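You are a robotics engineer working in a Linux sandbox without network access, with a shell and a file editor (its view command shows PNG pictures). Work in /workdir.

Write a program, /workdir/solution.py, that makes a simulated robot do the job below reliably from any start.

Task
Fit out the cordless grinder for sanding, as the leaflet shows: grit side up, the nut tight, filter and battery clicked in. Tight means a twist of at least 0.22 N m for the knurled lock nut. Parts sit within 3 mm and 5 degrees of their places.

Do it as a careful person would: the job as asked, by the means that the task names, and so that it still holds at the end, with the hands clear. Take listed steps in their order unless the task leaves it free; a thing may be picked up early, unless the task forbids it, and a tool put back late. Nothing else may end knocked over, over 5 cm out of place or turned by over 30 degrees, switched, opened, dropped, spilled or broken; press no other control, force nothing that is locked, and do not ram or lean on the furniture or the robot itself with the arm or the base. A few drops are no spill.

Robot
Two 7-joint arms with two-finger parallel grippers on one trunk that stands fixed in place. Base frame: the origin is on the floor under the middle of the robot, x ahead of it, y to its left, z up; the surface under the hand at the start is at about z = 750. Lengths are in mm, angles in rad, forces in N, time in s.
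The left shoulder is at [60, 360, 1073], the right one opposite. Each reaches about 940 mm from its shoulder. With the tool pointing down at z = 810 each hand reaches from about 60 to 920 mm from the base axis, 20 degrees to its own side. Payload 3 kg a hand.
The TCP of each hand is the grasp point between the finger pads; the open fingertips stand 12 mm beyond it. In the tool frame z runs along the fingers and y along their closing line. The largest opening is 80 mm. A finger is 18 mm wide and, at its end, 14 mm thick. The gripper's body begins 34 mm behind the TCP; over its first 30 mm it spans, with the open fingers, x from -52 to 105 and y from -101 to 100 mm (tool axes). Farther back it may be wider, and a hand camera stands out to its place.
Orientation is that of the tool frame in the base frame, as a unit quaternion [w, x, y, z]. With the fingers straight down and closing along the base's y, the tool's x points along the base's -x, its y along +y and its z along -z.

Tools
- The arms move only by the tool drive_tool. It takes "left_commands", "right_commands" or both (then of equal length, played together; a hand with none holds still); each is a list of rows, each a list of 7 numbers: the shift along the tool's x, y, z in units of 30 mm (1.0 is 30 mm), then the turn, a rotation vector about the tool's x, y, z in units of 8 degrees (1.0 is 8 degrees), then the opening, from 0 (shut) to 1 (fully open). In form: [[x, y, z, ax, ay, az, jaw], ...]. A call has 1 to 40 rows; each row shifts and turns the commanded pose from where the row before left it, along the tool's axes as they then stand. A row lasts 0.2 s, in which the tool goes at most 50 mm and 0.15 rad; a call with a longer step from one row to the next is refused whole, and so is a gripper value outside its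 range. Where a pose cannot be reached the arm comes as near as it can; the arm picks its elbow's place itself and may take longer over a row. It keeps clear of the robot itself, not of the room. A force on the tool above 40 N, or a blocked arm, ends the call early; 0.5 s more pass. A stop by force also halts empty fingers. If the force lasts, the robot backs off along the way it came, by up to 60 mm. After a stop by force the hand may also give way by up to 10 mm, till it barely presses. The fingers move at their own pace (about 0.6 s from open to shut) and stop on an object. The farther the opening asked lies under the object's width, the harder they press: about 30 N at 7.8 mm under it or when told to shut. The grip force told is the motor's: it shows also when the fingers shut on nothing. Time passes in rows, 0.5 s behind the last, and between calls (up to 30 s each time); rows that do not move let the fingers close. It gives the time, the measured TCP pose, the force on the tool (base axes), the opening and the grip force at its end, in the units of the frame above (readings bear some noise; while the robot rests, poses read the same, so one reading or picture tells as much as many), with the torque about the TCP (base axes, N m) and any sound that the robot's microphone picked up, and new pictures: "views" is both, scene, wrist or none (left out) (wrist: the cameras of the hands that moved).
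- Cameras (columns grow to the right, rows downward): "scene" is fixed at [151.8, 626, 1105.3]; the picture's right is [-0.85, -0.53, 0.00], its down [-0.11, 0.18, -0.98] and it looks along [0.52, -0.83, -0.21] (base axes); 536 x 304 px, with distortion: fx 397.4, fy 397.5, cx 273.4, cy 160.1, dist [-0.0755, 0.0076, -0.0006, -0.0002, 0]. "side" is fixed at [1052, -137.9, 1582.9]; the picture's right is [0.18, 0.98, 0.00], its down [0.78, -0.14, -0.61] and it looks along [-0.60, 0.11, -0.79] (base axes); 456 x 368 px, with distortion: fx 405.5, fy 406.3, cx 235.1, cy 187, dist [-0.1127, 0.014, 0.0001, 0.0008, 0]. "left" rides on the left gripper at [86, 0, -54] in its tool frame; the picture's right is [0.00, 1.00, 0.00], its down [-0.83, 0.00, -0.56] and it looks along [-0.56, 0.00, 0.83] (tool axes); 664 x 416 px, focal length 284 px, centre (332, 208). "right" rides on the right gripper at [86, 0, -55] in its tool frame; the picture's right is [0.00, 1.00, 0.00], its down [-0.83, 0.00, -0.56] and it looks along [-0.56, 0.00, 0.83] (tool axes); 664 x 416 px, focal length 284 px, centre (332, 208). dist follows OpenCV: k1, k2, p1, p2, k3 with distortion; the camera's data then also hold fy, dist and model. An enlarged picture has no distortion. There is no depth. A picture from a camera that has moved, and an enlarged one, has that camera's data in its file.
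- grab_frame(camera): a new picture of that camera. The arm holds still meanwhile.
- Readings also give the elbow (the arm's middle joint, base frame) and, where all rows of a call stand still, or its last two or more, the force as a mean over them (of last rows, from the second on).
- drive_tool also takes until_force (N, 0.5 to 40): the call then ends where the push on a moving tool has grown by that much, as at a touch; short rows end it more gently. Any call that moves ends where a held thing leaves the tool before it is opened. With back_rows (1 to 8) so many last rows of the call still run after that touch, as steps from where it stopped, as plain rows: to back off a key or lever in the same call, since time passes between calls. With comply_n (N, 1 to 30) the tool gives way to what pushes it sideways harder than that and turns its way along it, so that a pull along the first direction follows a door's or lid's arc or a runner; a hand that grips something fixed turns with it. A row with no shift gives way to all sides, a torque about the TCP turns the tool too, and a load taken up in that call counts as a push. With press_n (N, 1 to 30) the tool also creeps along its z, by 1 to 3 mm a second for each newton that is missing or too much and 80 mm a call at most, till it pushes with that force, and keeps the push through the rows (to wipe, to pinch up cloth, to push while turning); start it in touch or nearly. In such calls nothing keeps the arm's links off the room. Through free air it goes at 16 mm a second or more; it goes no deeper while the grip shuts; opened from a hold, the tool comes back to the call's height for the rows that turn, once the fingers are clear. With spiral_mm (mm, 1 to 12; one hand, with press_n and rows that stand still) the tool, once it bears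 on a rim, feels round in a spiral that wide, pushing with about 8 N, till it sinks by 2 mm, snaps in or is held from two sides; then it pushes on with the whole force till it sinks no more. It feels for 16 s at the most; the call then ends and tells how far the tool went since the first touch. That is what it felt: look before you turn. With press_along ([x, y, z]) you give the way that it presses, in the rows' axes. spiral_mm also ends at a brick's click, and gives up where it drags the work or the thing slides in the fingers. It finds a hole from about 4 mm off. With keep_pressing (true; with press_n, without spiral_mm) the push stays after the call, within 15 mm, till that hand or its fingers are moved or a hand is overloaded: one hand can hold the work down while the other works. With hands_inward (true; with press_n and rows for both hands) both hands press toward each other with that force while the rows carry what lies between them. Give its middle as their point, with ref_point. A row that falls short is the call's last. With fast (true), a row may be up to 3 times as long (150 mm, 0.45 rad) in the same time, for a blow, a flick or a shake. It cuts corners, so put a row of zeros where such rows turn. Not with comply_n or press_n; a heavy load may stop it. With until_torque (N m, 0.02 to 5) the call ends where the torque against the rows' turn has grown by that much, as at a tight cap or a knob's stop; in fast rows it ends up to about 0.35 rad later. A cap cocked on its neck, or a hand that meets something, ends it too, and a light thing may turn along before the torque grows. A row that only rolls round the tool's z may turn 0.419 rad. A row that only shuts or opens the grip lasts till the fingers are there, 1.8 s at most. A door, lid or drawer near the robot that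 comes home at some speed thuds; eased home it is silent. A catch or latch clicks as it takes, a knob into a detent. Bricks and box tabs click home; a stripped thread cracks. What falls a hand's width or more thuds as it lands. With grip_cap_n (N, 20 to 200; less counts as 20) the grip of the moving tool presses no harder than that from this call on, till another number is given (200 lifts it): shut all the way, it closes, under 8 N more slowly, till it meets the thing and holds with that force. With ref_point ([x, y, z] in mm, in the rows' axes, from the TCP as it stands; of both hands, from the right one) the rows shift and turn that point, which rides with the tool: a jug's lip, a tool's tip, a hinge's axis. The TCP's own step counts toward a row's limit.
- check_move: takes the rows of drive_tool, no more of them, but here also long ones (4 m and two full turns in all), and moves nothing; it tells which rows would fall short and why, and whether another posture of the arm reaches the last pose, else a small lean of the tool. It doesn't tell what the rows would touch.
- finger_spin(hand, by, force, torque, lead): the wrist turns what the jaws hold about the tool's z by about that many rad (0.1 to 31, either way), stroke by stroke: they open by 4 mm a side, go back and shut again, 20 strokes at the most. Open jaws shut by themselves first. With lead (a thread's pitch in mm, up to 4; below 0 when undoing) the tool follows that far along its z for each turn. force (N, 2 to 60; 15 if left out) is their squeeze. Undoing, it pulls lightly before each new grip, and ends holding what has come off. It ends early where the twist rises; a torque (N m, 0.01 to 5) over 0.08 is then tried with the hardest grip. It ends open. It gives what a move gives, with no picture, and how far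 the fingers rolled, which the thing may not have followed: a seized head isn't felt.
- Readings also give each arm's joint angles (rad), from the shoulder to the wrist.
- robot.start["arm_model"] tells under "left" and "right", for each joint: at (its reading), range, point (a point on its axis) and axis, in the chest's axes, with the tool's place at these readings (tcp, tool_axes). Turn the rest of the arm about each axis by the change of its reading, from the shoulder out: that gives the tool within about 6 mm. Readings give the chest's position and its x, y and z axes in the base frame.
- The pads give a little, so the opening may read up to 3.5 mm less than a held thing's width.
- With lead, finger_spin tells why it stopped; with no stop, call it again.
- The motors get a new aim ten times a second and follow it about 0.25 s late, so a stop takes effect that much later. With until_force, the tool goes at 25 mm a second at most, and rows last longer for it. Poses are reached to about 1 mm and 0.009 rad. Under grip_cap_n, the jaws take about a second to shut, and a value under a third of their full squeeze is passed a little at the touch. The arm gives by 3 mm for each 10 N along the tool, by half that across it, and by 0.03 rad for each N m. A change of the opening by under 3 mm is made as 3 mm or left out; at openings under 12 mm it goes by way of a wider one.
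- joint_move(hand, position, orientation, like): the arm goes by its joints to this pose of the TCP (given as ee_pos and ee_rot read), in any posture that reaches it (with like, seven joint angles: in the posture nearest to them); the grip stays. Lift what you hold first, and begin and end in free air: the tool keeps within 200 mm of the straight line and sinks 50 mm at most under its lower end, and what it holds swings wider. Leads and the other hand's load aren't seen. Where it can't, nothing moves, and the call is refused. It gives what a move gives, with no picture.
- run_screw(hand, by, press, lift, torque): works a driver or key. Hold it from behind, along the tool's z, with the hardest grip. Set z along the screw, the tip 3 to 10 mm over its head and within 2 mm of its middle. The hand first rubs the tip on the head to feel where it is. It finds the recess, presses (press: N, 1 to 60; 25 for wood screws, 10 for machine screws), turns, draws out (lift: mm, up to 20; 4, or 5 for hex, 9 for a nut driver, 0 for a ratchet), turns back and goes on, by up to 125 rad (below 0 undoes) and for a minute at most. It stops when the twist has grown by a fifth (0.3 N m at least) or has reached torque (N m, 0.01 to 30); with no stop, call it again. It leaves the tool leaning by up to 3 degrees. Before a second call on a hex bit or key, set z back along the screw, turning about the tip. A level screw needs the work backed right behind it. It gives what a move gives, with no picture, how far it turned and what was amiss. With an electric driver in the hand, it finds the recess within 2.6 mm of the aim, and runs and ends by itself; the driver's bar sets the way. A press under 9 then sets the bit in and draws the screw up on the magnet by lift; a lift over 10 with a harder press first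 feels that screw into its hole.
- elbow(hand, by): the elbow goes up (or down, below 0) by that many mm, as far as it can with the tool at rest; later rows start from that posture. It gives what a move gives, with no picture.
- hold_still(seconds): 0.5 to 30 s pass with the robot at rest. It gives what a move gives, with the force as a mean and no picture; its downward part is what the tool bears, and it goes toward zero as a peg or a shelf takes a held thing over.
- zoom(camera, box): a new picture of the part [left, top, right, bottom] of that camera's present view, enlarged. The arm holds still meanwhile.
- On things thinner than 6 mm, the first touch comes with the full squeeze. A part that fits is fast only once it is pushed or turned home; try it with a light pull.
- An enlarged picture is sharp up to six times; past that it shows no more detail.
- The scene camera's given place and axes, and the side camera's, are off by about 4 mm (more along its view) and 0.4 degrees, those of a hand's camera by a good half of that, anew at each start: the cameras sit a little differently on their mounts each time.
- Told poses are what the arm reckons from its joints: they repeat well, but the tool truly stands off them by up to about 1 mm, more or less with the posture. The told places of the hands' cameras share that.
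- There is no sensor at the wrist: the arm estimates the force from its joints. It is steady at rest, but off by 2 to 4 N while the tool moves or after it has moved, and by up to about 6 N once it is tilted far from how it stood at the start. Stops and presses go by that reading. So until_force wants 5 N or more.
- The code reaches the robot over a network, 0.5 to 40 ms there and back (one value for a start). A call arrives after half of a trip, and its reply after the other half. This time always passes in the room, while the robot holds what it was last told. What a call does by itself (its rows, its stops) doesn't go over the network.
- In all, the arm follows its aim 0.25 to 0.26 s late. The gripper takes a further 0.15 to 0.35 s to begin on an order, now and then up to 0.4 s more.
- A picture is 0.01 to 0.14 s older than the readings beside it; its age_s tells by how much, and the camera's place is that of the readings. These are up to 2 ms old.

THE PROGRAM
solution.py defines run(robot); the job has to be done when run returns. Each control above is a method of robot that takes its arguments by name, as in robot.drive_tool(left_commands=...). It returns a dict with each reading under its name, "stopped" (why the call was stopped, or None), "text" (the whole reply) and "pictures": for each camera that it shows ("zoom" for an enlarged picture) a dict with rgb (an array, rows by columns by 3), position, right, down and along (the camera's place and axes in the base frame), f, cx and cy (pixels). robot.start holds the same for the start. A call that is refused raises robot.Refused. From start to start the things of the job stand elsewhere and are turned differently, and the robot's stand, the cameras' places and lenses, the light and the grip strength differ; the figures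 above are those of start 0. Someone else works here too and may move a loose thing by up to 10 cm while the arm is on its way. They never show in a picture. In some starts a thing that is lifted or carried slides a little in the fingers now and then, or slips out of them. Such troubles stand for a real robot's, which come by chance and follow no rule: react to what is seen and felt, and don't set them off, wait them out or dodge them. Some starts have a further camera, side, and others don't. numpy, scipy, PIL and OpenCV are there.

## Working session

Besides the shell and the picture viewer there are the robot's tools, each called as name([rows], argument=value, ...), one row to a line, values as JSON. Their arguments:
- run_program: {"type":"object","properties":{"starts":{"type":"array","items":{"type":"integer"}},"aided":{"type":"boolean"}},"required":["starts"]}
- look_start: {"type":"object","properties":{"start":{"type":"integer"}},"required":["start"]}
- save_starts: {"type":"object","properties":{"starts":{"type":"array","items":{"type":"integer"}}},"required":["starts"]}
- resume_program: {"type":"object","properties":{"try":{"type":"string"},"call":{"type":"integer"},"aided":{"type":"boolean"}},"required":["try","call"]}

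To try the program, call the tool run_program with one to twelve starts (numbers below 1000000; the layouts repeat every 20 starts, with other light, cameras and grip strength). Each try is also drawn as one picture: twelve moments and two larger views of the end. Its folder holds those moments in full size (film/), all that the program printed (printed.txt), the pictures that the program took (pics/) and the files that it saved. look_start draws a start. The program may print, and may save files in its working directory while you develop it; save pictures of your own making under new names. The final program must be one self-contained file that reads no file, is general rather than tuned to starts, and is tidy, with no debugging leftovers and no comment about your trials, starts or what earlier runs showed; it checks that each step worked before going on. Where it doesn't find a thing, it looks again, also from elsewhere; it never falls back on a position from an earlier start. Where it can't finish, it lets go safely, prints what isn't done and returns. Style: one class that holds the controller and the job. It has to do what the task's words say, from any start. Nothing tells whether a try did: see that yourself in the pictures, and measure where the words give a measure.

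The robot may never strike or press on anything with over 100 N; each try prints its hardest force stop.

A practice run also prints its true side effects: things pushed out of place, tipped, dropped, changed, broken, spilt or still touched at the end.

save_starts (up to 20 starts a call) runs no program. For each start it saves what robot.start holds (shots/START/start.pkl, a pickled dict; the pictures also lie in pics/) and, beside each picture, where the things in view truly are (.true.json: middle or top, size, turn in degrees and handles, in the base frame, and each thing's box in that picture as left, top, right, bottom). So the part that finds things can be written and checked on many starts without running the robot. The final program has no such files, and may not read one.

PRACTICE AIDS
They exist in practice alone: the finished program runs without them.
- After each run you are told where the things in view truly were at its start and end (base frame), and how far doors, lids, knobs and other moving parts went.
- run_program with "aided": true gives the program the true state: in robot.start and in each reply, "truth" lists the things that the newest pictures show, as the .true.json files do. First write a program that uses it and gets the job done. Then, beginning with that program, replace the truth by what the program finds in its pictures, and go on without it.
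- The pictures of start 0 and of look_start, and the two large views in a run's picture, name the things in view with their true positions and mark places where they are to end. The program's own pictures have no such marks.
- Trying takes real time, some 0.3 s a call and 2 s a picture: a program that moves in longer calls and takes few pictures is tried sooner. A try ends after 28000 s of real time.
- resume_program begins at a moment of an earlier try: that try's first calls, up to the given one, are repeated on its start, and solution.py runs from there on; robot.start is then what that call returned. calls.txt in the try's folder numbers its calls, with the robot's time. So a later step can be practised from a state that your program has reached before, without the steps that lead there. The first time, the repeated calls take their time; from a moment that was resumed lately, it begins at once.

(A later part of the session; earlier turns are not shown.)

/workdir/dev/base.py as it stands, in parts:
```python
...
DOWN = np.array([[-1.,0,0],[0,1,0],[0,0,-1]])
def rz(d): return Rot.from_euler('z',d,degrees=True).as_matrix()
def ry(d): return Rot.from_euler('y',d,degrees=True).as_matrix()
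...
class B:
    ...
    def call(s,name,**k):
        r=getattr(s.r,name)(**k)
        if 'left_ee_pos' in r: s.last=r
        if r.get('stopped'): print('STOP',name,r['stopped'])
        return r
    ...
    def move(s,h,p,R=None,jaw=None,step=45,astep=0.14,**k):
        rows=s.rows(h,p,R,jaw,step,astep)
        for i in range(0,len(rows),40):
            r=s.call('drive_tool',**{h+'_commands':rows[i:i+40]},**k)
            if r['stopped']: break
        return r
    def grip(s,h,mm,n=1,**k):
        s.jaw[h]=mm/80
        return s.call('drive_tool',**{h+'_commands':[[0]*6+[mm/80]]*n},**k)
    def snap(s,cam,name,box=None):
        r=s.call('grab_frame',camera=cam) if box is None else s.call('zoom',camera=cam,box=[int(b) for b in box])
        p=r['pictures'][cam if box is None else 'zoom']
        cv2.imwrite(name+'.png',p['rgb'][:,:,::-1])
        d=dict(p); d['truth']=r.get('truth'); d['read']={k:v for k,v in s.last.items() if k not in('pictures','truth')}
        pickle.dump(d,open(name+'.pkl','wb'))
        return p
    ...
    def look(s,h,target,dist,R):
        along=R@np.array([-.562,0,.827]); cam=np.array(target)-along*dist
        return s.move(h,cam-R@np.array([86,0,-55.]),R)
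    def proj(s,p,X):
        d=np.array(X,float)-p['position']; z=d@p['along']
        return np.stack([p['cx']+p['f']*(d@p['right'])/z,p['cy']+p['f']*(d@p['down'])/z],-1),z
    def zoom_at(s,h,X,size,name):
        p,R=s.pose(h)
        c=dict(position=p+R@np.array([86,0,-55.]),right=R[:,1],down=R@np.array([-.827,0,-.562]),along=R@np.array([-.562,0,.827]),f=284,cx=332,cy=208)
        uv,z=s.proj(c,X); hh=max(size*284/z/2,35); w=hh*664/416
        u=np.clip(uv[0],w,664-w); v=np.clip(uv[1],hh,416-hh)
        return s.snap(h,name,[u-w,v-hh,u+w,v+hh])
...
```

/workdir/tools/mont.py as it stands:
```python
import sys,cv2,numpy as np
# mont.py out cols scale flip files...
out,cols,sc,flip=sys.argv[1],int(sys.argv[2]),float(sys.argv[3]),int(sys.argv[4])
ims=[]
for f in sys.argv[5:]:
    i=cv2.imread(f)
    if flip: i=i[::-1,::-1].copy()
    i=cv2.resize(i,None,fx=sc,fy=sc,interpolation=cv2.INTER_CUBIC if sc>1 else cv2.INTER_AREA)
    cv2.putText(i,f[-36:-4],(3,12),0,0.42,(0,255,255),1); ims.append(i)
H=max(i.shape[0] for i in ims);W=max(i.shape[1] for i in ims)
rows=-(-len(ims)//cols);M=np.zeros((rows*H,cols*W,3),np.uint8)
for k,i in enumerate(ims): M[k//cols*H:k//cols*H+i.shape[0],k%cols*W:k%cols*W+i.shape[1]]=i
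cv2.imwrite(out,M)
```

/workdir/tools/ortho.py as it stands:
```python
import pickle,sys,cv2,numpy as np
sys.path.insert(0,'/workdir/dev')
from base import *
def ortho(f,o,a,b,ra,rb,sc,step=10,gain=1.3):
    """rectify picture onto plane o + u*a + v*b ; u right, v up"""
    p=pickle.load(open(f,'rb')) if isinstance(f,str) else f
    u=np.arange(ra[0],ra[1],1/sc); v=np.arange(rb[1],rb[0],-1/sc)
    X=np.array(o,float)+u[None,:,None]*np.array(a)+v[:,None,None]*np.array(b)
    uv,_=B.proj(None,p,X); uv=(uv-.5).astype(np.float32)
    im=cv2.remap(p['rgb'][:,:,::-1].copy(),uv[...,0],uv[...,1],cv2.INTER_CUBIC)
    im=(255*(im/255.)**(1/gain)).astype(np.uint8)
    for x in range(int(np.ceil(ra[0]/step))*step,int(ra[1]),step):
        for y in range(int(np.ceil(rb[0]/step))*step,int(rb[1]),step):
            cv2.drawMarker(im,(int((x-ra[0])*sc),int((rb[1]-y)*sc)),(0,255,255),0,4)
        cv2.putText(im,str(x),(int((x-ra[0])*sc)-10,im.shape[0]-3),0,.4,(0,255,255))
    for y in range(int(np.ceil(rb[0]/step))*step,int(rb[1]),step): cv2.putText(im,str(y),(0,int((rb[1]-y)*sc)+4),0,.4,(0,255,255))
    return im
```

View /tmp/m.png

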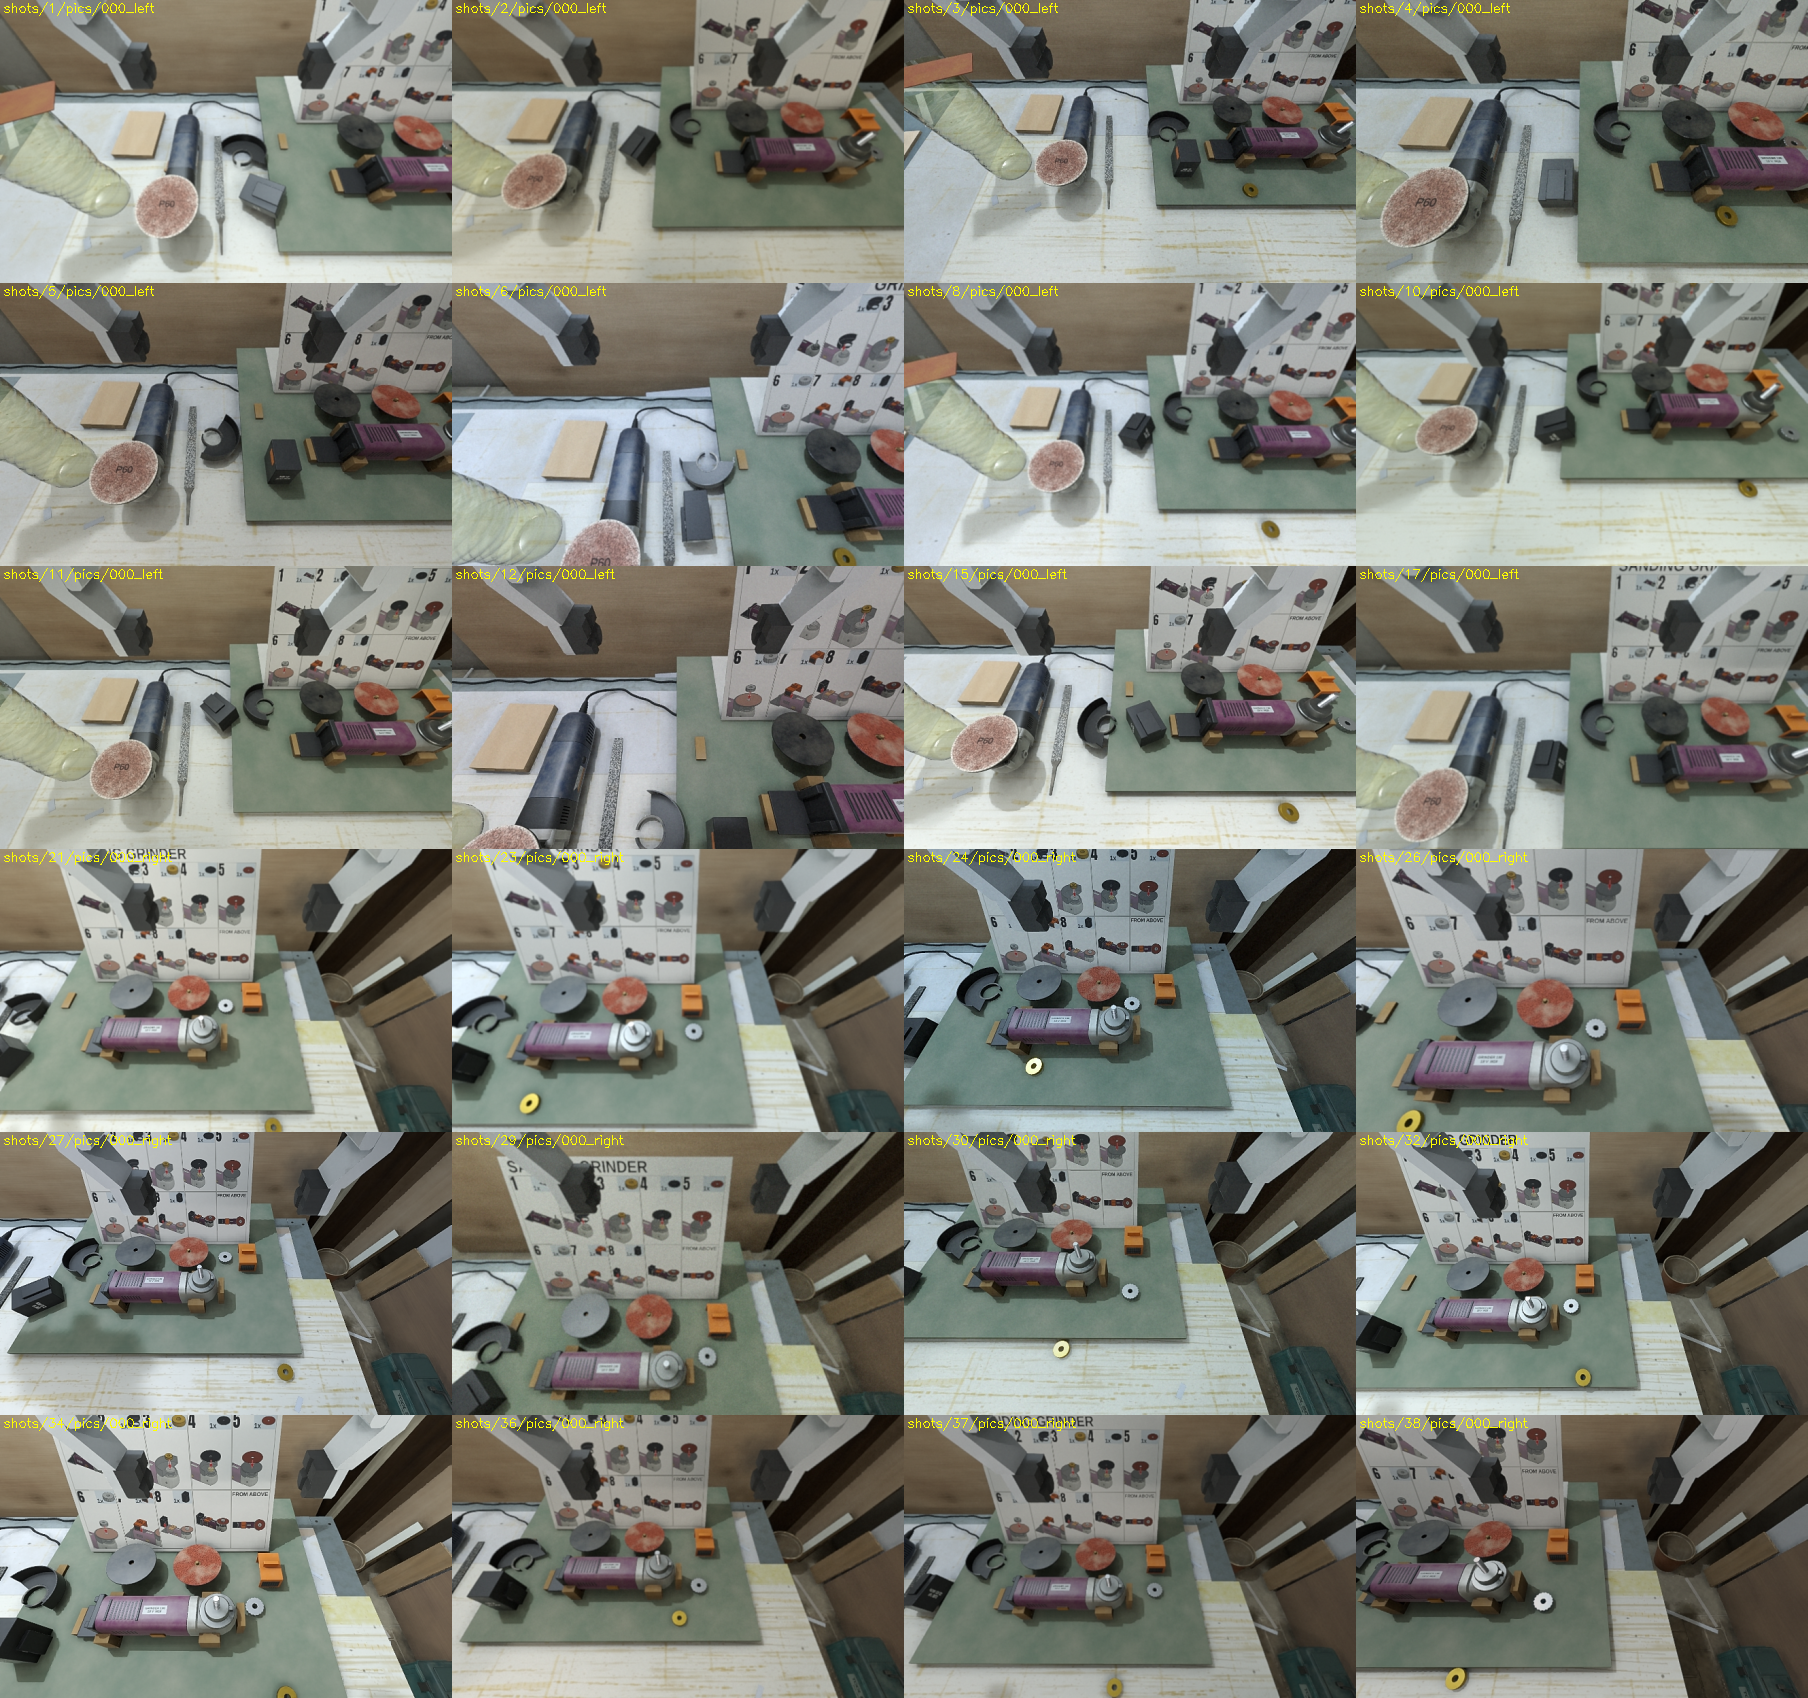

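```bash
cd /workdir; mkdir -p src; cat > src/a_geom.py <<'E'
"""Fit out a cordless grinder for sanding: guard, flange, pad, disc, nut, filter, battery.

Things are small solid models.  Their edges are fitted to the pictures of the hand
cameras to find them, and their volumes are used to plan grips that touch nothing else.
Poses are 4 x 4 matrices; lengths are in mm and angles in degrees.
"""
import itertools
import re
from types import SimpleNamespace as Record

import cv2
import numpy as np
from scipy.spatial.transform import Rotation

# ---------------------------------------------------------------- poses

X, Y, Z = np.eye(3)


def unit(v):
    return v / np.maximum(np.linalg.norm(v, axis=-1, keepdims=True), 1e-9)


def frame(origin=(0, 0, 0), axes=np.eye(3)):
    pose = np.eye(4)
    pose[:3, :3], pose[:3, 3] = axes, origin
    return pose


def turn(axis, degrees):
    return frame(axes=Rotation.from_rotvec(np.radians(degrees) * np.asarray(axis)).as_matrix())


def inverse(pose):
    return frame(-pose[:3, 3] @ pose[:3, :3], pose[:3, :3].T)


def apply(pose, points):
    return np.asarray(points, float) @ pose[:3, :3].T + pose[:3, 3]


def about(point, motion):
    """The motion with its turn taken about the point."""
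    return frame(point) @ motion @ frame(-np.asarray(point, float))


def rotvec(pose):
    return Rotation.from_matrix(pose[:3, :3]).as_rotvec(degrees=True)


def angle(a, b):
    return float(np.degrees(np.arccos(np.clip(unit(a) @ unit(b), -1, 1))))


def swing(a, b):
    """The shortest turn that takes direction a to direction b."""
    return turn(unit(np.cross(a, b) + 1e-8 * np.cross(a, (1, 2, 3))), angle(a, b))


def gap(a, b):
    """Distance and angle between two poses."""
    return np.linalg.norm(a[:3, 3] - b[:3, 3]), np.linalg.norm(rotvec(inverse(a) @ b))


def blend(a, b, share):
    return frame(share * (b[:3, 3] - a[:3, 3])) @ a @ turn(rotvec(inverse(a) @ b), share)


def subdivide(poses, step, turn_step):
    """The poses after the first, with more in between where a step would be too long."""
    path = []
    for a, b in zip(poses, poses[1:]):
        way, sweep = gap(a, b)
        count = max(1, int(np.ceil(max(way / step, sweep / turn_step))))
        path += [blend(a, b, (i + 1) / count) for i in range(count)]
    return path


# ---------------------------------------------------------------- solids

def box(x, y, z, bevel=0.0, drawn=True):
    """A box; a single number stands for a span to both sides.  Only drawn solids have edges."""
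    spans = np.array([(-s, s) if np.isscalar(s) else s for s in (x, y, z)], float)
    half = (spans[:, 1] - spans[:, 0]) / 2
    return Record(centre=spans.mean(1), half=half, radii=None, bevel=bevel, drawn=drawn)


def ring(radii, z, at=(0, 0), arc=180, bevel=0.0, drawn=True):
    """An upright cylinder or tube that spans arc degrees to both sides of +y."""
    inner, outer = (-radii, radii) if np.isscalar(radii) else radii
    return Record(centre=np.array([*at, np.mean(z)]), radii=(inner, outer), arc=np.radians(arc),
                  half=np.array([outer, outer, (z[1] - z[0]) / 2]), bevel=bevel, drawn=drawn)


def mirrored(solid, axis=0):
    twin = Record(**vars(solid))
    twin.centre = solid.centre * np.where(np.arange(3) == axis, -1, 1)
    return [solid, twin]


def distance(solid, points):
    """Signed distance of points from a solid."""
    x, y, z = (points[..., i] - solid.centre[i] for i in range(3))
    if solid.radii is None:
        a, b = np.abs(x) - solid.half[0], np.abs(y) - solid.half[1]
    else:
        radius = np.hypot(x, y)
        a, b = np.maximum(solid.radii[0] - radius, radius - solid.radii[1]), -99.0
        if solid.arc < 3.1:
            b = radius * np.sin(np.clip(np.abs(np.arctan2(x, y)) - solid.arc, -1.57, 1.57))
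    a, b, c = a + solid.bevel, b + solid.bevel, np.abs(z) - solid.half[2] + solid.bevel
    outside = np.sqrt(np.maximum(a, 0) ** 2 + np.maximum(b, 0) ** 2 + np.maximum(c, 0) ** 2)
    return outside + np.minimum(np.maximum(np.maximum(a, b), c), 0) - solid.bevel


def hidden(solids, eye, points):
    """Which points the solids hide from the eye."""
    length = np.linalg.norm(eye - points, axis=1)
    rays = (eye - points) / length[:, None] + 1e-9
    result = np.zeros(len(points), bool)
    for solid in solids:
        offset = points - solid.centre
        nearest = offset - np.minimum((offset * rays).sum(1), 0)[:, None] * rays
        pick = np.flatnonzero(~result & ((nearest ** 2).sum(1) < solid.half @ solid.half))
        if not len(pick):
            continue
        o, d = offset[pick], rays[pick]
        axes = (0, 1, 2) if solid.radii is None else (2,)
        cuts = [(side * solid.half[i] - o[:, i]) / d[:, i] for i in axes for side in (-1, 1)]
        for radius in solid.radii or ():
            a, b = (d[:, :2] ** 2).sum(1), (o[:, :2] * d[:, :2]).sum(1)
            root = np.sqrt(np.maximum(b * b - a * ((o[:, :2] ** 2).sum(1) - radius ** 2), 0))
            cuts += [(-b - root) / a, (-b + root) / a]
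        cuts = np.sort(np.clip(cuts, 0, length[pick]), axis=0)
        between = points[pick] + (cuts[1:] + cuts[:-1])[..., None] / 2 * d
        result[pick] = (distance(solid, between) < -0.25).any(0)
    return result


def spread(low, high, spacing):
    """Evenly spaced values inside a span."""
    count = max(1, int(round((high - low) / spacing)))
    return low + (np.arange(count) + 0.5) * (high - low) / count


def edge_samples(solid, spacing):
    """Rows of: a point on an edge, the normals of the two faces there, the edge's radius."""
    rows, half = [], solid.half
    if solid.radii is None:
        for i, s, t in itertools.product(range(3), (-1, 1), (-1, 1)):
            along, one, two = np.roll(np.eye(3), -i, axis=0) * [[1], [s], [t]]
            reach = half[i] - solid.bevel
            if reach > 1:
                rows += [(a * along + half * (one + two), one, two)
                         for a in spread(-reach, reach, max(spacing, reach / 25))]
    else:
        for radius, side in zip(solid.radii, (-1, 1)):
            for a in spread(-solid.arc, solid.arc, min(spacing / radius, 0.4)) if radius > 0 else ():
                out = np.array([np.sin(a), np.cos(a), 0])
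                rows += [(radius * out + s * half[2] * Z, side * out, s * Z) for s in (-1, 1)]
        for end in (-1, 1) if solid.arc < 3.1 else ():
            out = np.array([end * np.sin(solid.arc), np.cos(solid.arc), 0])
            face = end * np.cross(out, Z)
            for radius, s in zip(solid.radii, (-1, 1)):
                rows += [(radius * out + z * Z, face, s * out) for z in spread(-half[2], half[2], spacing)]
                rows += [(r * out + s * half[2] * Z, face, s * Z) for r in spread(*solid.radii, spacing)]
    return np.array([[*(solid.centre + p), *one, *two, solid.bevel] for p, one, two in rows])


def surface_samples(solid, spacing):
    """Points all over a solid's surface."""
    def steps(low, high, size):
        return np.linspace(low, high, int(np.ceil((high - low) / size)) + 1)
    if solid.radii is None:
        grid = np.stack(np.meshgrid(*[steps(-h, h, spacing) for h in solid.half]), -1).reshape(-1, 3)
        grid = grid[(np.abs(grid) > solid.half - 1e-6).any(1)]
        core = np.clip(grid, solid.bevel - solid.half, solid.half - solid.bevel)
        return solid.centre + core + solid.bevel * unit(grid - core)
    points = solid.centre + np.array([
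        (r * np.sin(a), r * np.cos(a), z) for r in steps(max(solid.radii[0], 1), solid.radii[1], spacing)
        for a in steps(-solid.arc, solid.arc, spacing / r) for z in steps(-solid.half[2], solid.half[2], spacing)])
    return points[distance(solid, points) > -0.01]


def shape(solids, spacing=2.5, **traits):
    skin = np.vstack([surface_samples(s, max(6.0, s.half.max() / 10)) for s in solids])
    return Record(solids=solids, skin=skin, middle=(skin.min(0) + skin.max(0)) / 2,
                  edges=np.vstack([edge_samples(s, spacing) for s in solids if s.drawn]), **traits)


def outline(edges, eye):
    """For the edges that face the eye: point, outward normal across the view, whether on the rim."""
    point, one, two, bevel = edges[:, :3], edges[:, 3:6], edges[:, 6:9], edges[:, 9:]
    sight = unit(eye - point)
    first, second = (one * sight).sum(1) > 0, (two * sight).sum(1) > 0
    across = np.cross(np.cross(one, two), sight)
    keep = (first | second) & (np.linalg.norm(across, axis=1) > 0.3)
    across = unit(across) * np.where((across * (one + two)).sum(1) < 0, -1, 1)[:, None]
    rim = first ^ second
    point = point + bevel * (np.where(rim[:, None], across, unit(one + two)) - one - two)
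    return point[keep], across[keep], rim[keep]


E
python3 - <<'E'
import sys; sys.path.insert(0,'/workdir/tools')
from ortho import *
d='/workdir/runs/004_start13/'
cv2.imwrite('/tmp/o1.png',ortho(d+'rear4.pkl',[576,-80,768],[0,1,0],[0,0,1],(150,280),(-5,85),6,gain=1.8))
cv2.imwrite('/tmp/o2.png',ortho(d+'bat4.pkl',[537,247,768],[0,1,0],[0,0,1],(-65,65),(-5,85),6,gain=2))
cv2.imwrite('/tmp/o3.png',ortho(d+'guard0.pkl',[710,230,778],[0,1,0],[1,0,0],(-70,90),(-55,55),5,gain=1.8))
cv2.imwrite('/tmp/o4.png',ortho(d+'fil4.pkl',[710,-207,768],[1,0,0],[0,0,1],(-65,65),(-5,85),6,gain=1))
st=pickle.load(open('/workdir/shots/12/start.pkl','rb'))['pictures']
cv2.imwrite('/tmp/o5.png',ortho(st['left'],[605,-180,772],[0,1,0],[1,0,0],(160,420),(20,200),3,step=20))
st=pickle.load(open('/workdir/shots/38/start.pkl','rb'))['pictures']
cv2.imwrite('/tmp/o6.png',ortho(st['right'],[655,20,837],[0,1,0],[1,0,0],(20,215),(-65,65),4,step=10))
E
python3 tools/mont.py /tmp/m.png 2 1 0 /tmp/o{1,2,3,4,5,6}.png
```

```text
(no output)
```

View /tmp/m.png

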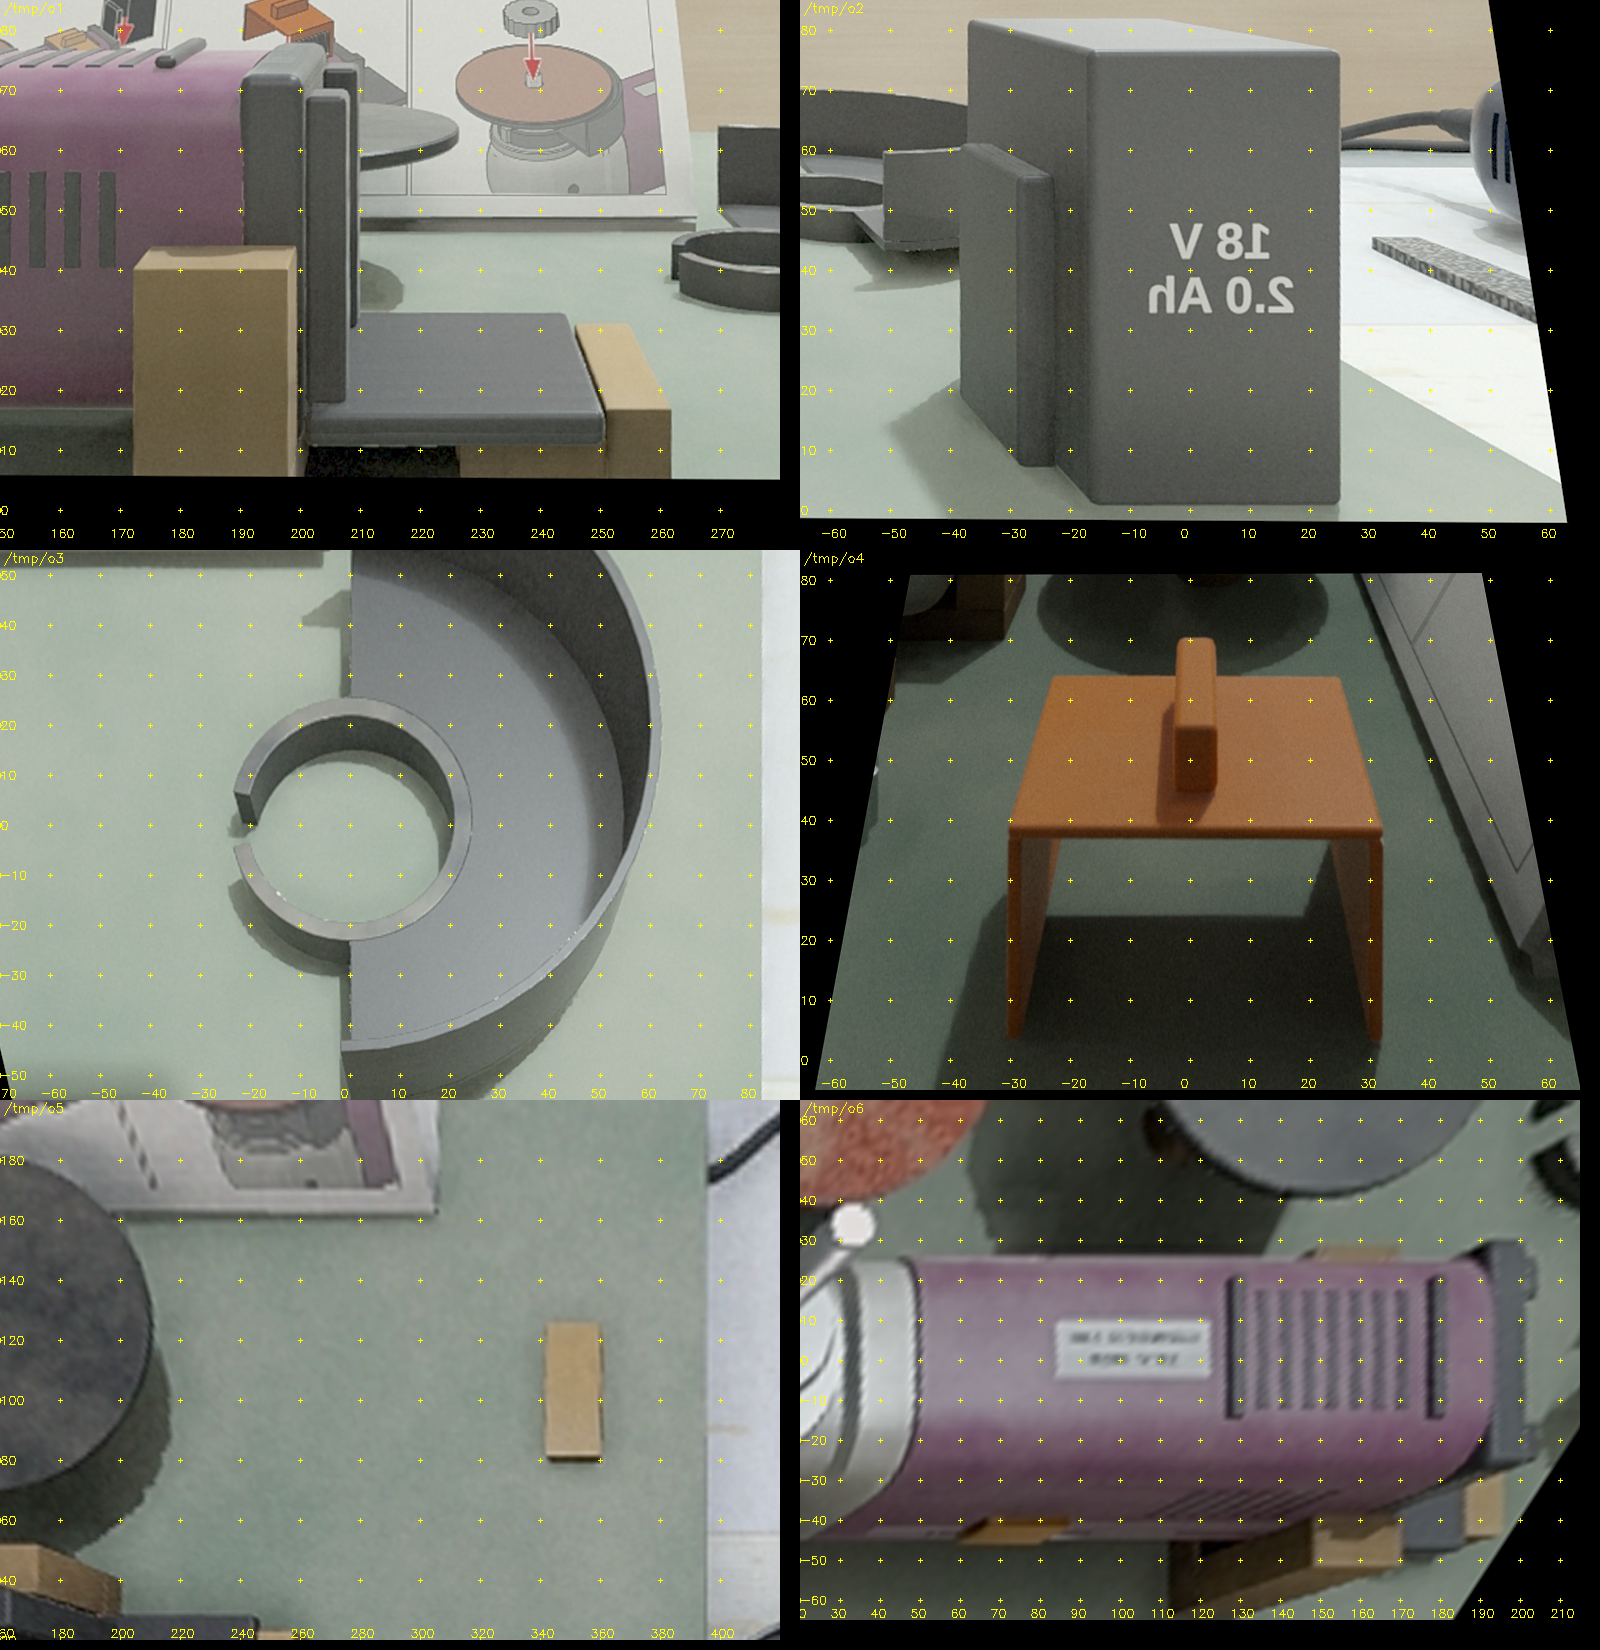

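```bash
cd /workdir; cat > src/c_vision.py <<'E'
# ---------------------------------------------------------------- pictures

def make_view(picture, tool, opening, mount):
    """A picture with its camera; mount is the camera's true offset in the tool frame."""
    told = frame(picture["position"], np.column_stack([picture[k] for k in ("right", "down", "along")]))
    camera = tool @ mount @ inverse(tool) @ told
    rgb = np.asarray(picture["rgb"], np.float32)
    tone = cv2.GaussianBlur(np.sqrt(rgb + 10), (0, 0), 0.8)
    return Record(rgb=rgb, tone=tone, camera=camera, eye=camera[:3, 3], f=picture["f"],
                  centre=np.array([picture["cx"], picture["cy"]]) - 0.5, size=np.array(rgb.shape[1::-1]),
                  grain=max(0.03, np.percentile(np.linalg.norm(np.diff(tone, axis=1), axis=2), 40)),
                  tool=tool, opening=opening)


def project(view, points):
    """Pixels of points, and the mm that one pixel spans there."""
    local = (points - view.eye) @ view.camera[:3, :3]
    scale = np.maximum(local[..., 2], 1.0) / view.f
    return local[..., :2] / scale[..., None] + view.centre, scale


def in_sight(view, points, things):
    """Which points lie in the picture with no finger and none of the (shape, pose) things before them."""
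    pixels, _ = project(view, points)
    seen = ((pixels > 4) & (pixels < view.size - 5)).all(1)
    for solids, pose in [(finger_solids(view.opening, 1.0), view.tool)] + [(s.solids, p) for s, p in things]:
        back = inverse(pose)
        seen[seen] = ~hidden(solids, apply(back, view.eye), apply(back, points[seen]))
    return seen


def sample(image, pixels):
    grid = pixels.astype(np.float32).reshape(len(pixels), -1, 2)
    values = cv2.remap(image, grid, None, cv2.INTER_LINEAR, borderMode=cv2.BORDER_REPLICATE)
    return values.reshape(pixels.shape[:-1] + image.shape[2:])


def picture_normals(view, across):
    """Normals in the picture of the edges whose planes of sight have these normals."""
    return unit((across @ view.camera[:3, :3])[..., :2])


def match_edges(view, points, across, reach):
    """For each model edge point, the plane of sight of the picture's edge within reach, and its strength."""
    pixels, scale = project(view, points)
    normal = picture_normals(view, across)
    span = np.maximum(reach / scale, 2.0)
    step = 0.5 if span.max() < 12 else 1.0
    steps = step * np.arange(-int(span.max() / step) - 3, int(span.max() / step) + 4)
    line = pixels[:, None] + steps[:, None] * normal[:, None]
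    along = (normal[:, ::-1] * (1, -1))[:, None]
    profile = np.mean([sample(view.tone, line + k * along) for k in (-2.4, -1.2, 0, 1.2, 2.4)], 0)
    slope = np.linalg.norm(np.gradient(profile, step, axis=1), axis=2) / view.grain
    before, here, after = slope[:, :-2], slope[:, 1:-1], slope[:, 2:]
    off = steps[1:-1] / span[:, None]
    merit = (here >= before) * (here > after) * (np.abs(off) < 1) * here / (here + 6) * np.exp(-off ** 2)
    pick = np.arange(len(points)), merit.argmax(1)
    bend = np.minimum(before[pick] - 2 * here[pick] + after[pick], -1e-6)
    shift = steps[1:-1][pick[1]] + step * np.clip(0.5 * (before[pick] - after[pick]) / bend, -0.5, 0.5)
    place = ((pixels - view.centre) * normal).sum(1) + shift
    planes = unit(np.column_stack([normal, -place / view.f])) @ view.camera[:3, :3].T
    return planes, np.clip((here[pick] - 1.2) / 3, 0, 1) * (merit[pick] > 0), scale


def visible_edges(thing, pose, view, others):
    points, across, rim = outline(thing.edges, apply(inverse(pose), view.eye))
    points, across = apply(pose, points), across @ pose[:3, :3].T
    seen = in_sight(view, points, [(thing, pose)] + others)
    return points[seen], across[seen], rim[seen]


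def fit(thing, pose, views, others, slack, reaches=(4, 2.5, 1.5, 1), edges=visible_edges):
    """Refine a pose so that the thing's edges lie on those in the views.

    slack is how far the pose is expected to be off: along x, y, z and about x, y, z.
    Gives the pose, the share of the visible edges that were met, and how many were visible.
    """
    firmness = np.diag(1 / np.r_[slack[:3], np.radians(slack[3:])] ** 2)
    moved = np.zeros(6)
    for reach in reaches:
        found = []
        for view in views:
            points, across, rim = edges(thing, pose, view, others)
            if len(points):
                planes, strength, scale = match_edges(view, points, across, reach)
                found.append((apply(inverse(pose), points), planes, planes @ view.eye,
                              strength, scale, np.where(rim, 1.0, 0.4)))
        if not found:
            return Record(pose=pose, support=0.0, count=0)
        points, planes, levels, strength, scale, worth = map(np.concatenate, zip(*found))
        for _ in range(4):
            middle, placed = apply(pose, thing.middle), apply(pose, points)
            miss = (placed * planes).sum(1) - levels
            weight = strength * worth / (0.2 + 2 * scale ** 2)
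            weight /= (1 + (miss / np.maximum(reach / 2.5, scale)) ** 2) ** 2
            slope = np.hstack([planes, np.cross(placed - middle, planes)])
            step = -np.linalg.solve(slope.T * weight @ slope + firmness, slope.T * weight @ miss + firmness @ moved)
            pose = frame(step[:3]) @ about(middle, turn(step[3:], np.degrees(1))) @ pose
            moved += step
    met = np.sqrt(strength) * np.exp(-(miss / (0.5 + scale)) ** 2)
    return Record(pose=pose, support=float(met @ worth / worth.sum()), count=len(met))


E
cat > src/b_models.py <<'E'
# ---------------------------------------------------------------- the things of the job

KIT = shape([
    box((-130, 360), (-205, 395), (-18, 0), 0.5),
    ring(4.7, (84, 119), bevel=0.7), ring(20, (70, 84), bevel=2.5), ring(28.5, (65, 71), bevel=1),
    box(3.5, (-25, -19), (70, 82), 0.7),
    ring(31, (12, 65), bevel=5, drawn=False), box(27, (0, 46), (14, 68), 8, drawn=False),
    box(28, (36, 198), (13, 70), 8),
    box(29.5, (190, 200), (11, 71), 2), *mirrored(box((16, 26), (199, 207), (17, 67), 0.8)),
    box(29, (199, 250), (10, 15), 1),
    box(18, (124, 127.5), (68, 72), 1), box(18, (172.5, 176), (68, 72), 1),
    box(7, (81, 119), (69, 70.3)),
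    *mirrored(box((30, 44), (-5, 29), (0, 50), 0.5)), *mirrored(box((30, 44), (175, 200), (0, 44), 0.5)),
    box(20, (-46, -33), (0, 52), 0.5), box(24, (251, 262), (0, 15), 0.5),
    ring(14, (0, 36), at=(110, 45)), ring(4, (36, 42), at=(110, 45), drawn=False),
    ring(14, (0, 28), at=(110, 180)), ring(4, (28, 36), at=(110, 180), drawn=False),
    box((83, 127), (341, 359), (0, 8), 0.5),
], spacing=4)
GUARD = shape([ring((20.7, 24), (0, 10), arc=168), ring((23, 57), (8, 10), arc=90),
               ring((56, 58), (8, 34), arc=90)])
FLANGE = shape([ring((5.4, 15), (-4.5, 4.5))], spacing=1.5)
PAD = shape([ring((5.4, 50), (10, 14), bevel=0.5), ring((5.4, 20), (0, 10.5), drawn=False)])
DISC = shape([ring((6, 50), (0, 1.5))])
NUT = shape([ring((5.3, 17.4), (-6, 6), bevel=0.3)], spacing=1.5)
FILTER = shape([box(31, 22, (35, 37), 0.5), *mirrored(box((29, 31), 22, (0, 36), 0.5)), box(3.5, 15, (35, 49), 1.2)])
BATTERY = shape([box(28, 20, 38, 1.5), box(15, (-28, -18), (-32, 16), 1.5)])


def finger_solids(opening, margin=0.0):
    """The two fingers in the tool frame."""
    side = opening / 2
    return [*mirrored(box(9 + margin, (side - margin, side + 15 + margin), (-7 - margin, 12 + margin)), 1),
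            *mirrored(box(10 + margin, (side + 8, side + 21 + margin), (-16, -5)), 1),
            *mirrored(box(11 + margin, (side + 12, side + 27 + margin), (-36, -14)), 1)]


E
cat > dev/e5.py <<'E'
def run(robot):
    b=B(robot)
    b.move('left',[400,420,1150],DOWN)
    h='right'
    O=np.array([605,-180,768.]); n=[0]
    def v(h,X,d,yaw,tilt,*zs):
        R=rz(yaw)@ry(tilt)@DOWN
        b.look(h,O+X,d,R); b.grip(h,80,2); n[0]+=1
        b.snap(h,'v%02d_n'%n[0])
        for i,(Y,size) in enumerate(zs): b.zoom_at(h,O+Y,size,'v%02d_%d'%(n[0],i))
    S=([0,5,80],110); M=([0,130,60],110); T=([0,210,40],110); N=([35,-72,6],50); F=([105,-105,25],90); D=([110,45,30],110); P=([110,180,30],110)
    v(h,[0,0,80],230,0,0,S,F,([-114,-99,5],50))
    b.snap(h,'fr0',[60,270,260,400]); b.snap(h,'fr1',[404,270,604,400])
    v(h,[0,0,80],260,0,30,S,N,F)
    v(h,[0,0,80],250,0,-45,S,F)
    v(h,[0,0,80],250,80,-30,S,F,D,P,N)
    v(h,[0,0,80],230,140,10,S,([-114,-99,5],50),N)
    v(h,[-20,0,80],230,180,10,S,M)
    v(h,[0,0,80],230,-70,0,S,D)
    print(b.call('check_move',right_commands=[[0,0,0,0,0,20,1],[0,20,0,0,0,0,1]])['text'])
    r=b.call('check_move',right_commands=[[0,0,-1,0,0,0,1]]); print(r)
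    b.move(h,[400,-450,1150],DOWN)
    h='left'
    G=([-25,419,10],140); Ba=([-40,327,38],110)
    v(h,[0,200,50],240,0,0,M,T,Ba,P)
    b.snap(h,'fl0',[60,270,260,400]); b.snap(h,'fl1',[404,270,604,400])
    v(h,[0,200,50],260,0,30,M,T,Ba)
    v(h,[0,230,50],260,0,-40,M,T,Ba)
    v(h,[0,200,50],260,-80,0,M,T,Ba,([105,350,5],70))
    v(h,[0,300,50],260,70,0,T,Ba,G)
    v(h,[-25,400,10],260,0,10,Ba,G)
    v(h,[-25,400,10],260,-120,10,Ba,G,T)
    v(h,[-25,400,10],260,0,-25,Ba,G,T)
E
cat dev/base.py dev/e5.py > solution.py
```

```text
(no output)
```

run_program(starts=[12], aided=true)

```text
start 12: the program ran to its end; ended at 63 s after 98 calls; force stops 1, the hardest at 46 N; side effects: none; picture: runs/007_start12/film.png
truly, at the start (base frame, mm): disc guard middle [580.0, 239.0, 774.0], turned 93.0 degrees; brass inner flange middle [491.0, -279.0, 772.0], turned -45.0 degrees; rubber backing pad middle [715.0, 0.0, 803.0], turned -90.0 degrees; red fibre disc middle [715.0, -135.0, 805.0], turned -90.0 degrees; knurled lock nut middle [640.0, -252.0, 774.0], turned -164.0 degrees; orange dust filter middle [710.0, -285.0, 793.0], turned -90.0 degrees; battery pack middle [565.0, 147.0, 806.0], turned -90.0 degrees; cordless grinder middle [604.0, -71.0, 833.0], turned -90.0 degrees; used sanding disc middle [535.0, 405.0, 851.0], turned -90.0 degrees; grinder pad middle [535.0, 405.0, 844.0], turned to 0.0 degrees (shut 0.0, open 360.0); flat file middle [605.0, 325.0, 752.0], turned 3.0 degrees; angle grinder middle [656.0, 405.0, 786.0], turned -180.0 degrees; glue spreader middle [575.0, 555.0, 1021.0], turned -65.0 degrees; grinder kit board middle [720.0, -85.0, 785.0], turned -90.0 degrees; cut-off glue bottle middle [575.0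, 555.0, 885.0], turned -90.0 degrees; laminate chip middle [720.0, -400.0, 751.0], turned 50.0 degrees
truly, at the end (base frame, mm): disc guard middle [580.0, 239.0, 774.0], turned 93.0 degrees; brass inner flange middle [491.0, -279.0, 772.0], turned -45.0 degrees; rubber backing pad middle [715.0, 0.0, 803.0], turned -90.0 degrees; red fibre disc middle [715.0, -135.0, 805.0], turned -90.0 degrees; knurled lock nut middle [640.0, -252.0, 774.0], turned -164.0 degrees; orange dust filter middle [710.0, -285.0, 793.0], turned -90.0 degrees; battery pack middle [565.0, 147.0, 806.0], turned -90.0 degrees; cordless grinder middle [604.0, -71.0, 833.0], turned -90.0 degrees; used sanding disc middle [535.0, 405.0, 851.0], turned -90.0 degrees; grinder pad middle [535.0, 405.0, 844.0], turned to 0.0 degrees (shut 0.0, open 360.0); flat file middle [605.0, 325.0, 752.0], turned 3.0 degrees; spindle lock button middle [531.0, 405.0, 756.0], slid to -0.0 (shut 0.0, open 4.0); grinder kit board middle [720.0, -85.0, 785.0], turned -90.0 degrees; angle grinder middle [656.0, 405.0, 786.0], turned -180.0 degrees; grinder leaflet middle [866.0, -85.0, 901.0], turned -90.0 degrees; cut-off glue bottle middle [575.0, 555.0, 885.0], turned -90.0 degrees
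truly, parts that move: grinder pad turns from 0 (shut) to 360 (open) degrees: 0 at the start, 0 to 0 on the way, 0 at the end; spindle lock button slides from 0 (shut) to 4 (open) mm: -0 at the start, -0 to -0 on the way, -0 at the end
yaw': 93.0, 'tilt': 10, 'foot_top_z': [750.0, 798.0]}, {'name': 'brass inner flange', 'centre': [491.0, -279.0, 772.0], 'size': [30.0, 30.0, 9.0], 'yaw': -45.0, 'tilt': 0, 'foot_top_z': [768.0, 777.0]}, {'name': 'rubber backing pad', 'centre': [715.0, 0.0, 803.0], 'size': [100.0, 100.0, 14.0], 'yaw': -90.0, 'tilt': 0, 'foot_top_z': [796.0, 810.0]}, {'name': 'red fibre disc', 'centre': [715.0, -135.0, 805.0], 'size': [100.0, 100.0, 2.0], 'yaw': -90.0, 'tilt': 0, 'foot_top_z': [804.0, 805.0]}, {'name': 'knurled lock nut', 'centre': [640.0, -252.0, 774.0], 'size': [36.0, 36.0, 12.0], 'yaw': -164.0, 'tilt': 0, 'foot_top_z': [768.0, 780.0]}, {'name': 'orange dust filter', 'centre': [710.0, -285.0, 793.0], 'size': [44.0, 64.0, 49.0], 'yaw': -90.0, 'tilt': 0, 'foot_top_z': [768.0, 817.0]}, {'name': 'battery pack', 'centre': [565.0, 147.0, 806.0], 'size': [48.0, 56.0, 76.0], 'yaw': -90.0, 'tilt': 0, 'foot_top_z': [768.0, 844.0]}, {'name': 'cordless grinder', 'centre': [604.0, -71.0, 833.0], 'size': [282.0, 62.0, 109.0], 'yaw': -90.0, 'tilt': 0, 'foot_top_z': [778.0, 887.0]}, {'name': 'glue spreader', 'centre': [575.0, 555.0, 1021.0], 'size': [132.0, 50.0, 1.0], 'yaw': -65.0, 'tilt': 0, 'foot_top_z': [1020.0, 1021.0]}, {'name': 'grinder kit board', 'centre': [720.0, -85.0, 785.0], 'size': [600.0, 490.0, 70.0], 'yaw': -90.0, 'tilt': 0, 'foot_top_z': [750.0, 820.0]}, {'name': 'grinder leaflet', 'centre': [866.0, -85.0, 901.0], 'size': [420.0, 193.0, 265.0], 'yaw': -90.0, 'tilt': 0, 'foot_top_z': [768.0, 1033.0]}, {'name': 'used sanding disc', 'centre':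 [535.0, 405.0, 851.0], 'size': [100.0, 100.0, 1.0], 'yaw': -90.0, 'tilt': 0, 'foot_top_z': [851.0, 852.0]}, {'name': 'grinder pad', 'centre': [535.0, 405.0, 844.0], 'moves': 'turns', 'axis': [0.0, 0.0, 1.0], 'pivot': [535.0, 405.0, 842.0], 'now': 0.0, 'shut_open': [0.0, 360.0]}, {'name': 'cut-off glue bottle', 'centre': [575.0, 555.0, 885.0], 'size': [88.0, 85.0, 270.0], 'yaw': -90.0, 'tilt': 0, 'foot_top_z': [750.0, 1020.0]}, {'name': 'laminate chip', 'centre': [720.0, -400.0, 751.0], 'size': [40.0, 8.0, 1.0], 'yaw': 50.0, 'tilt': 0, 'foot_top_z': [750.0, 751.0]}, {'name': 'laminate chip', 'centre': [390.0, -365.0, 751.0], 'size': [25.0, 10.0, 1.0], 'yaw': -30.0, 'tilt': 0, 'foot_top_z': [750.0, 751.0]}], 'pictures': {}}
STOP drive_tool stopped in row 3 (left hand): the force on the tool passed its limit at 46 N (the readings are from after the stop) (hand on the other arm); the commanded pose is now the measured one
```

```bash
cd /workdir; cut -c1-900 runs/007_start12/printed.txt | head -30; python3 - <<'E'
import pickle,glob
for f in sorted(glob.glob('/workdir/runs/007_start12/v*_n.pkl')):
    r=pickle.load(open(f,'rb'))['read']
    print(f[-9:-6],*[(r[h+'_ee_pos'],r[h+'_joint angles'],r[h+'_elbow']) for h in (['right'] if f[-8:-6]<'08' else ['left'])])
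print(r['right_ee_pos'],r['right_joint angles'],r['right_elbow'])
E
```

```text
right hand would fall short: row 2 (row 2: the arm would meet the robot's body; short by 268.0 mm and 0.0 rad; no clear posture reaches the last pose from here)
{'stopped': None, 'text': 'every row is in reach', 'every row is in reach': '', 'truth': [{'name': 'disc guard', 'centre': [580.0, 239.0, 774.0], 'size': [81.0, 116.0, 34.0], 'yaw': 93.0, 'tilt': 10, 'foot_top_z': [750.0, 798.0]}, {'name': 'brass inner flange', 'centre': [491.0, -279.0, 772.0], 'size': [30.0, 30.0, 9.0], 'yaw': -45.0, 'tilt': 0, 'foot_top_z': [768.0, 777.0]}, {'name': 'rubber backing pad', 'centre': [715.0, 0.0, 803.0], 'size': [100.0, 100.0, 14.0], 'yaw': -90.0, 'tilt': 0, 'foot_top_z': [796.0, 810.0]}, {'name': 'red fibre disc', 'centre': [715.0, -135.0, 805.0], 'size': [100.0, 100.0, 2.0], 'yaw': -90.0, 'tilt': 0, 'foot_top_z': [804.0, 805.0]}, {'name': 'knurled lock nut', 'centre': [640.0, -252.0, 774.0], 'size': [36.0, 36.0, 12.0], 'yaw': -164.0, 'tilt': 0, 'foot_top_z': [768.0, 780.0]}, {'name': 'orange dust filter', 'centre': [710.0, -285.0, 793.0], 'size': [44.0,
STOP drive_tool stopped in row 3 (left hand): the force on the tool passed its limit at 46 N (the readings are from after the stop) (hand on the other arm); the commanded pose is now the measured one
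v01 ([561.8, -180.5, 983.9], [0.234, 0.065, 0.11, 2.231, -0.009, 0.846, 0.351], [156.9, -328.0, 1383.1])
v02 ([633.0, -179.8, 1016.3], [0.185, 0.552, 0.098, 1.389, 0.089, 1.709, 0.271], [290.0, -309.1, 1299.0])
v03 ([459.4, -179.5, 916.1], [2.29, 1.009, -1.368, 2.662, 2.182, 0.291, -0.901], [-60.9, -98.9, 1226.9])
v04 ([583.1, -301.0, 952.5], [1.36, 0.948, -1.585, 2.246, 1.475, 1.534, -2.279], [193.8, -127.0, 1258.0])
v05 ([620.2, -192.4, 988.8], [1.623, 1.213, -1.632, 2.021, 1.166, 1.306, -2.826], [126.9, -61.9, 1188.9])
v06 ([604.1, -180.3, 988.7], [1.703, 1.087, -1.618, 2.119, 1.196, 1.201, -3.541], [105.0, -74.0, 1223.0])
v07 ([592.3, -144.5, 983.6], [-0.81, 1.642, 1.859, 1.984, -1.531, 1.84, -3.641], [336.1, -535.1, 1074.0])
v08 ([555.7, 19.2, 961.5], [0.29, 0.286, 0.326, 2.011, -0.119, 0.841, 0.672], [210.0, 288.0, 1354.1])
v09 ([568.2, 16.1, 965.6], [0.276, 0.365, 0.335, 1.864, -0.08, 1.011, 0.59], [230.8, 283.0, 1340.0])
v10 ([456.4, 49.8, 901.6], [2.119, 0.599, -1.279, 2.672, 0.042, -0.138, 0.976], [25.1, 150.2, 1321.0])
v11 ([594.2, 79.0, 978.5], [0.908, 0.29, -0.449, 1.97, 0.155, 0.911, -1.019], [187.9, 255.1, 1355.1])
v12 ([584.6, 63.2, 978.7], [1.297, 0.38, -0.845, 1.96, 0.349, 0.951, 1.501], [164.9, 215.0, 1346.1])
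v13 ([547.8, 220.2, 946.3], [0.998, 0.182, -0.745, 2.21, 0.201, 0.979, 0.129], [170.0, 292.0, 1373.0])
v14 ([596.3, 247.4, 946.3], [0.791, 0.176, -0.555, 2.243, -0.117, 0.705, -1.766], [178.2, 302.1, 1372.0])
v15 ([458.0, 220.1, 896.9], [0.529, -0.045, -0.361, 2.733, -1.381, 0.086, 1.524], [129.1, 354.0, 1392.2])
[602.4, -154.7, 983.4] [-0.782, 1.705, 1.901, 1.93, -1.553, 1.916, -3.583] [340.1, -528.1, 1057.0]
```

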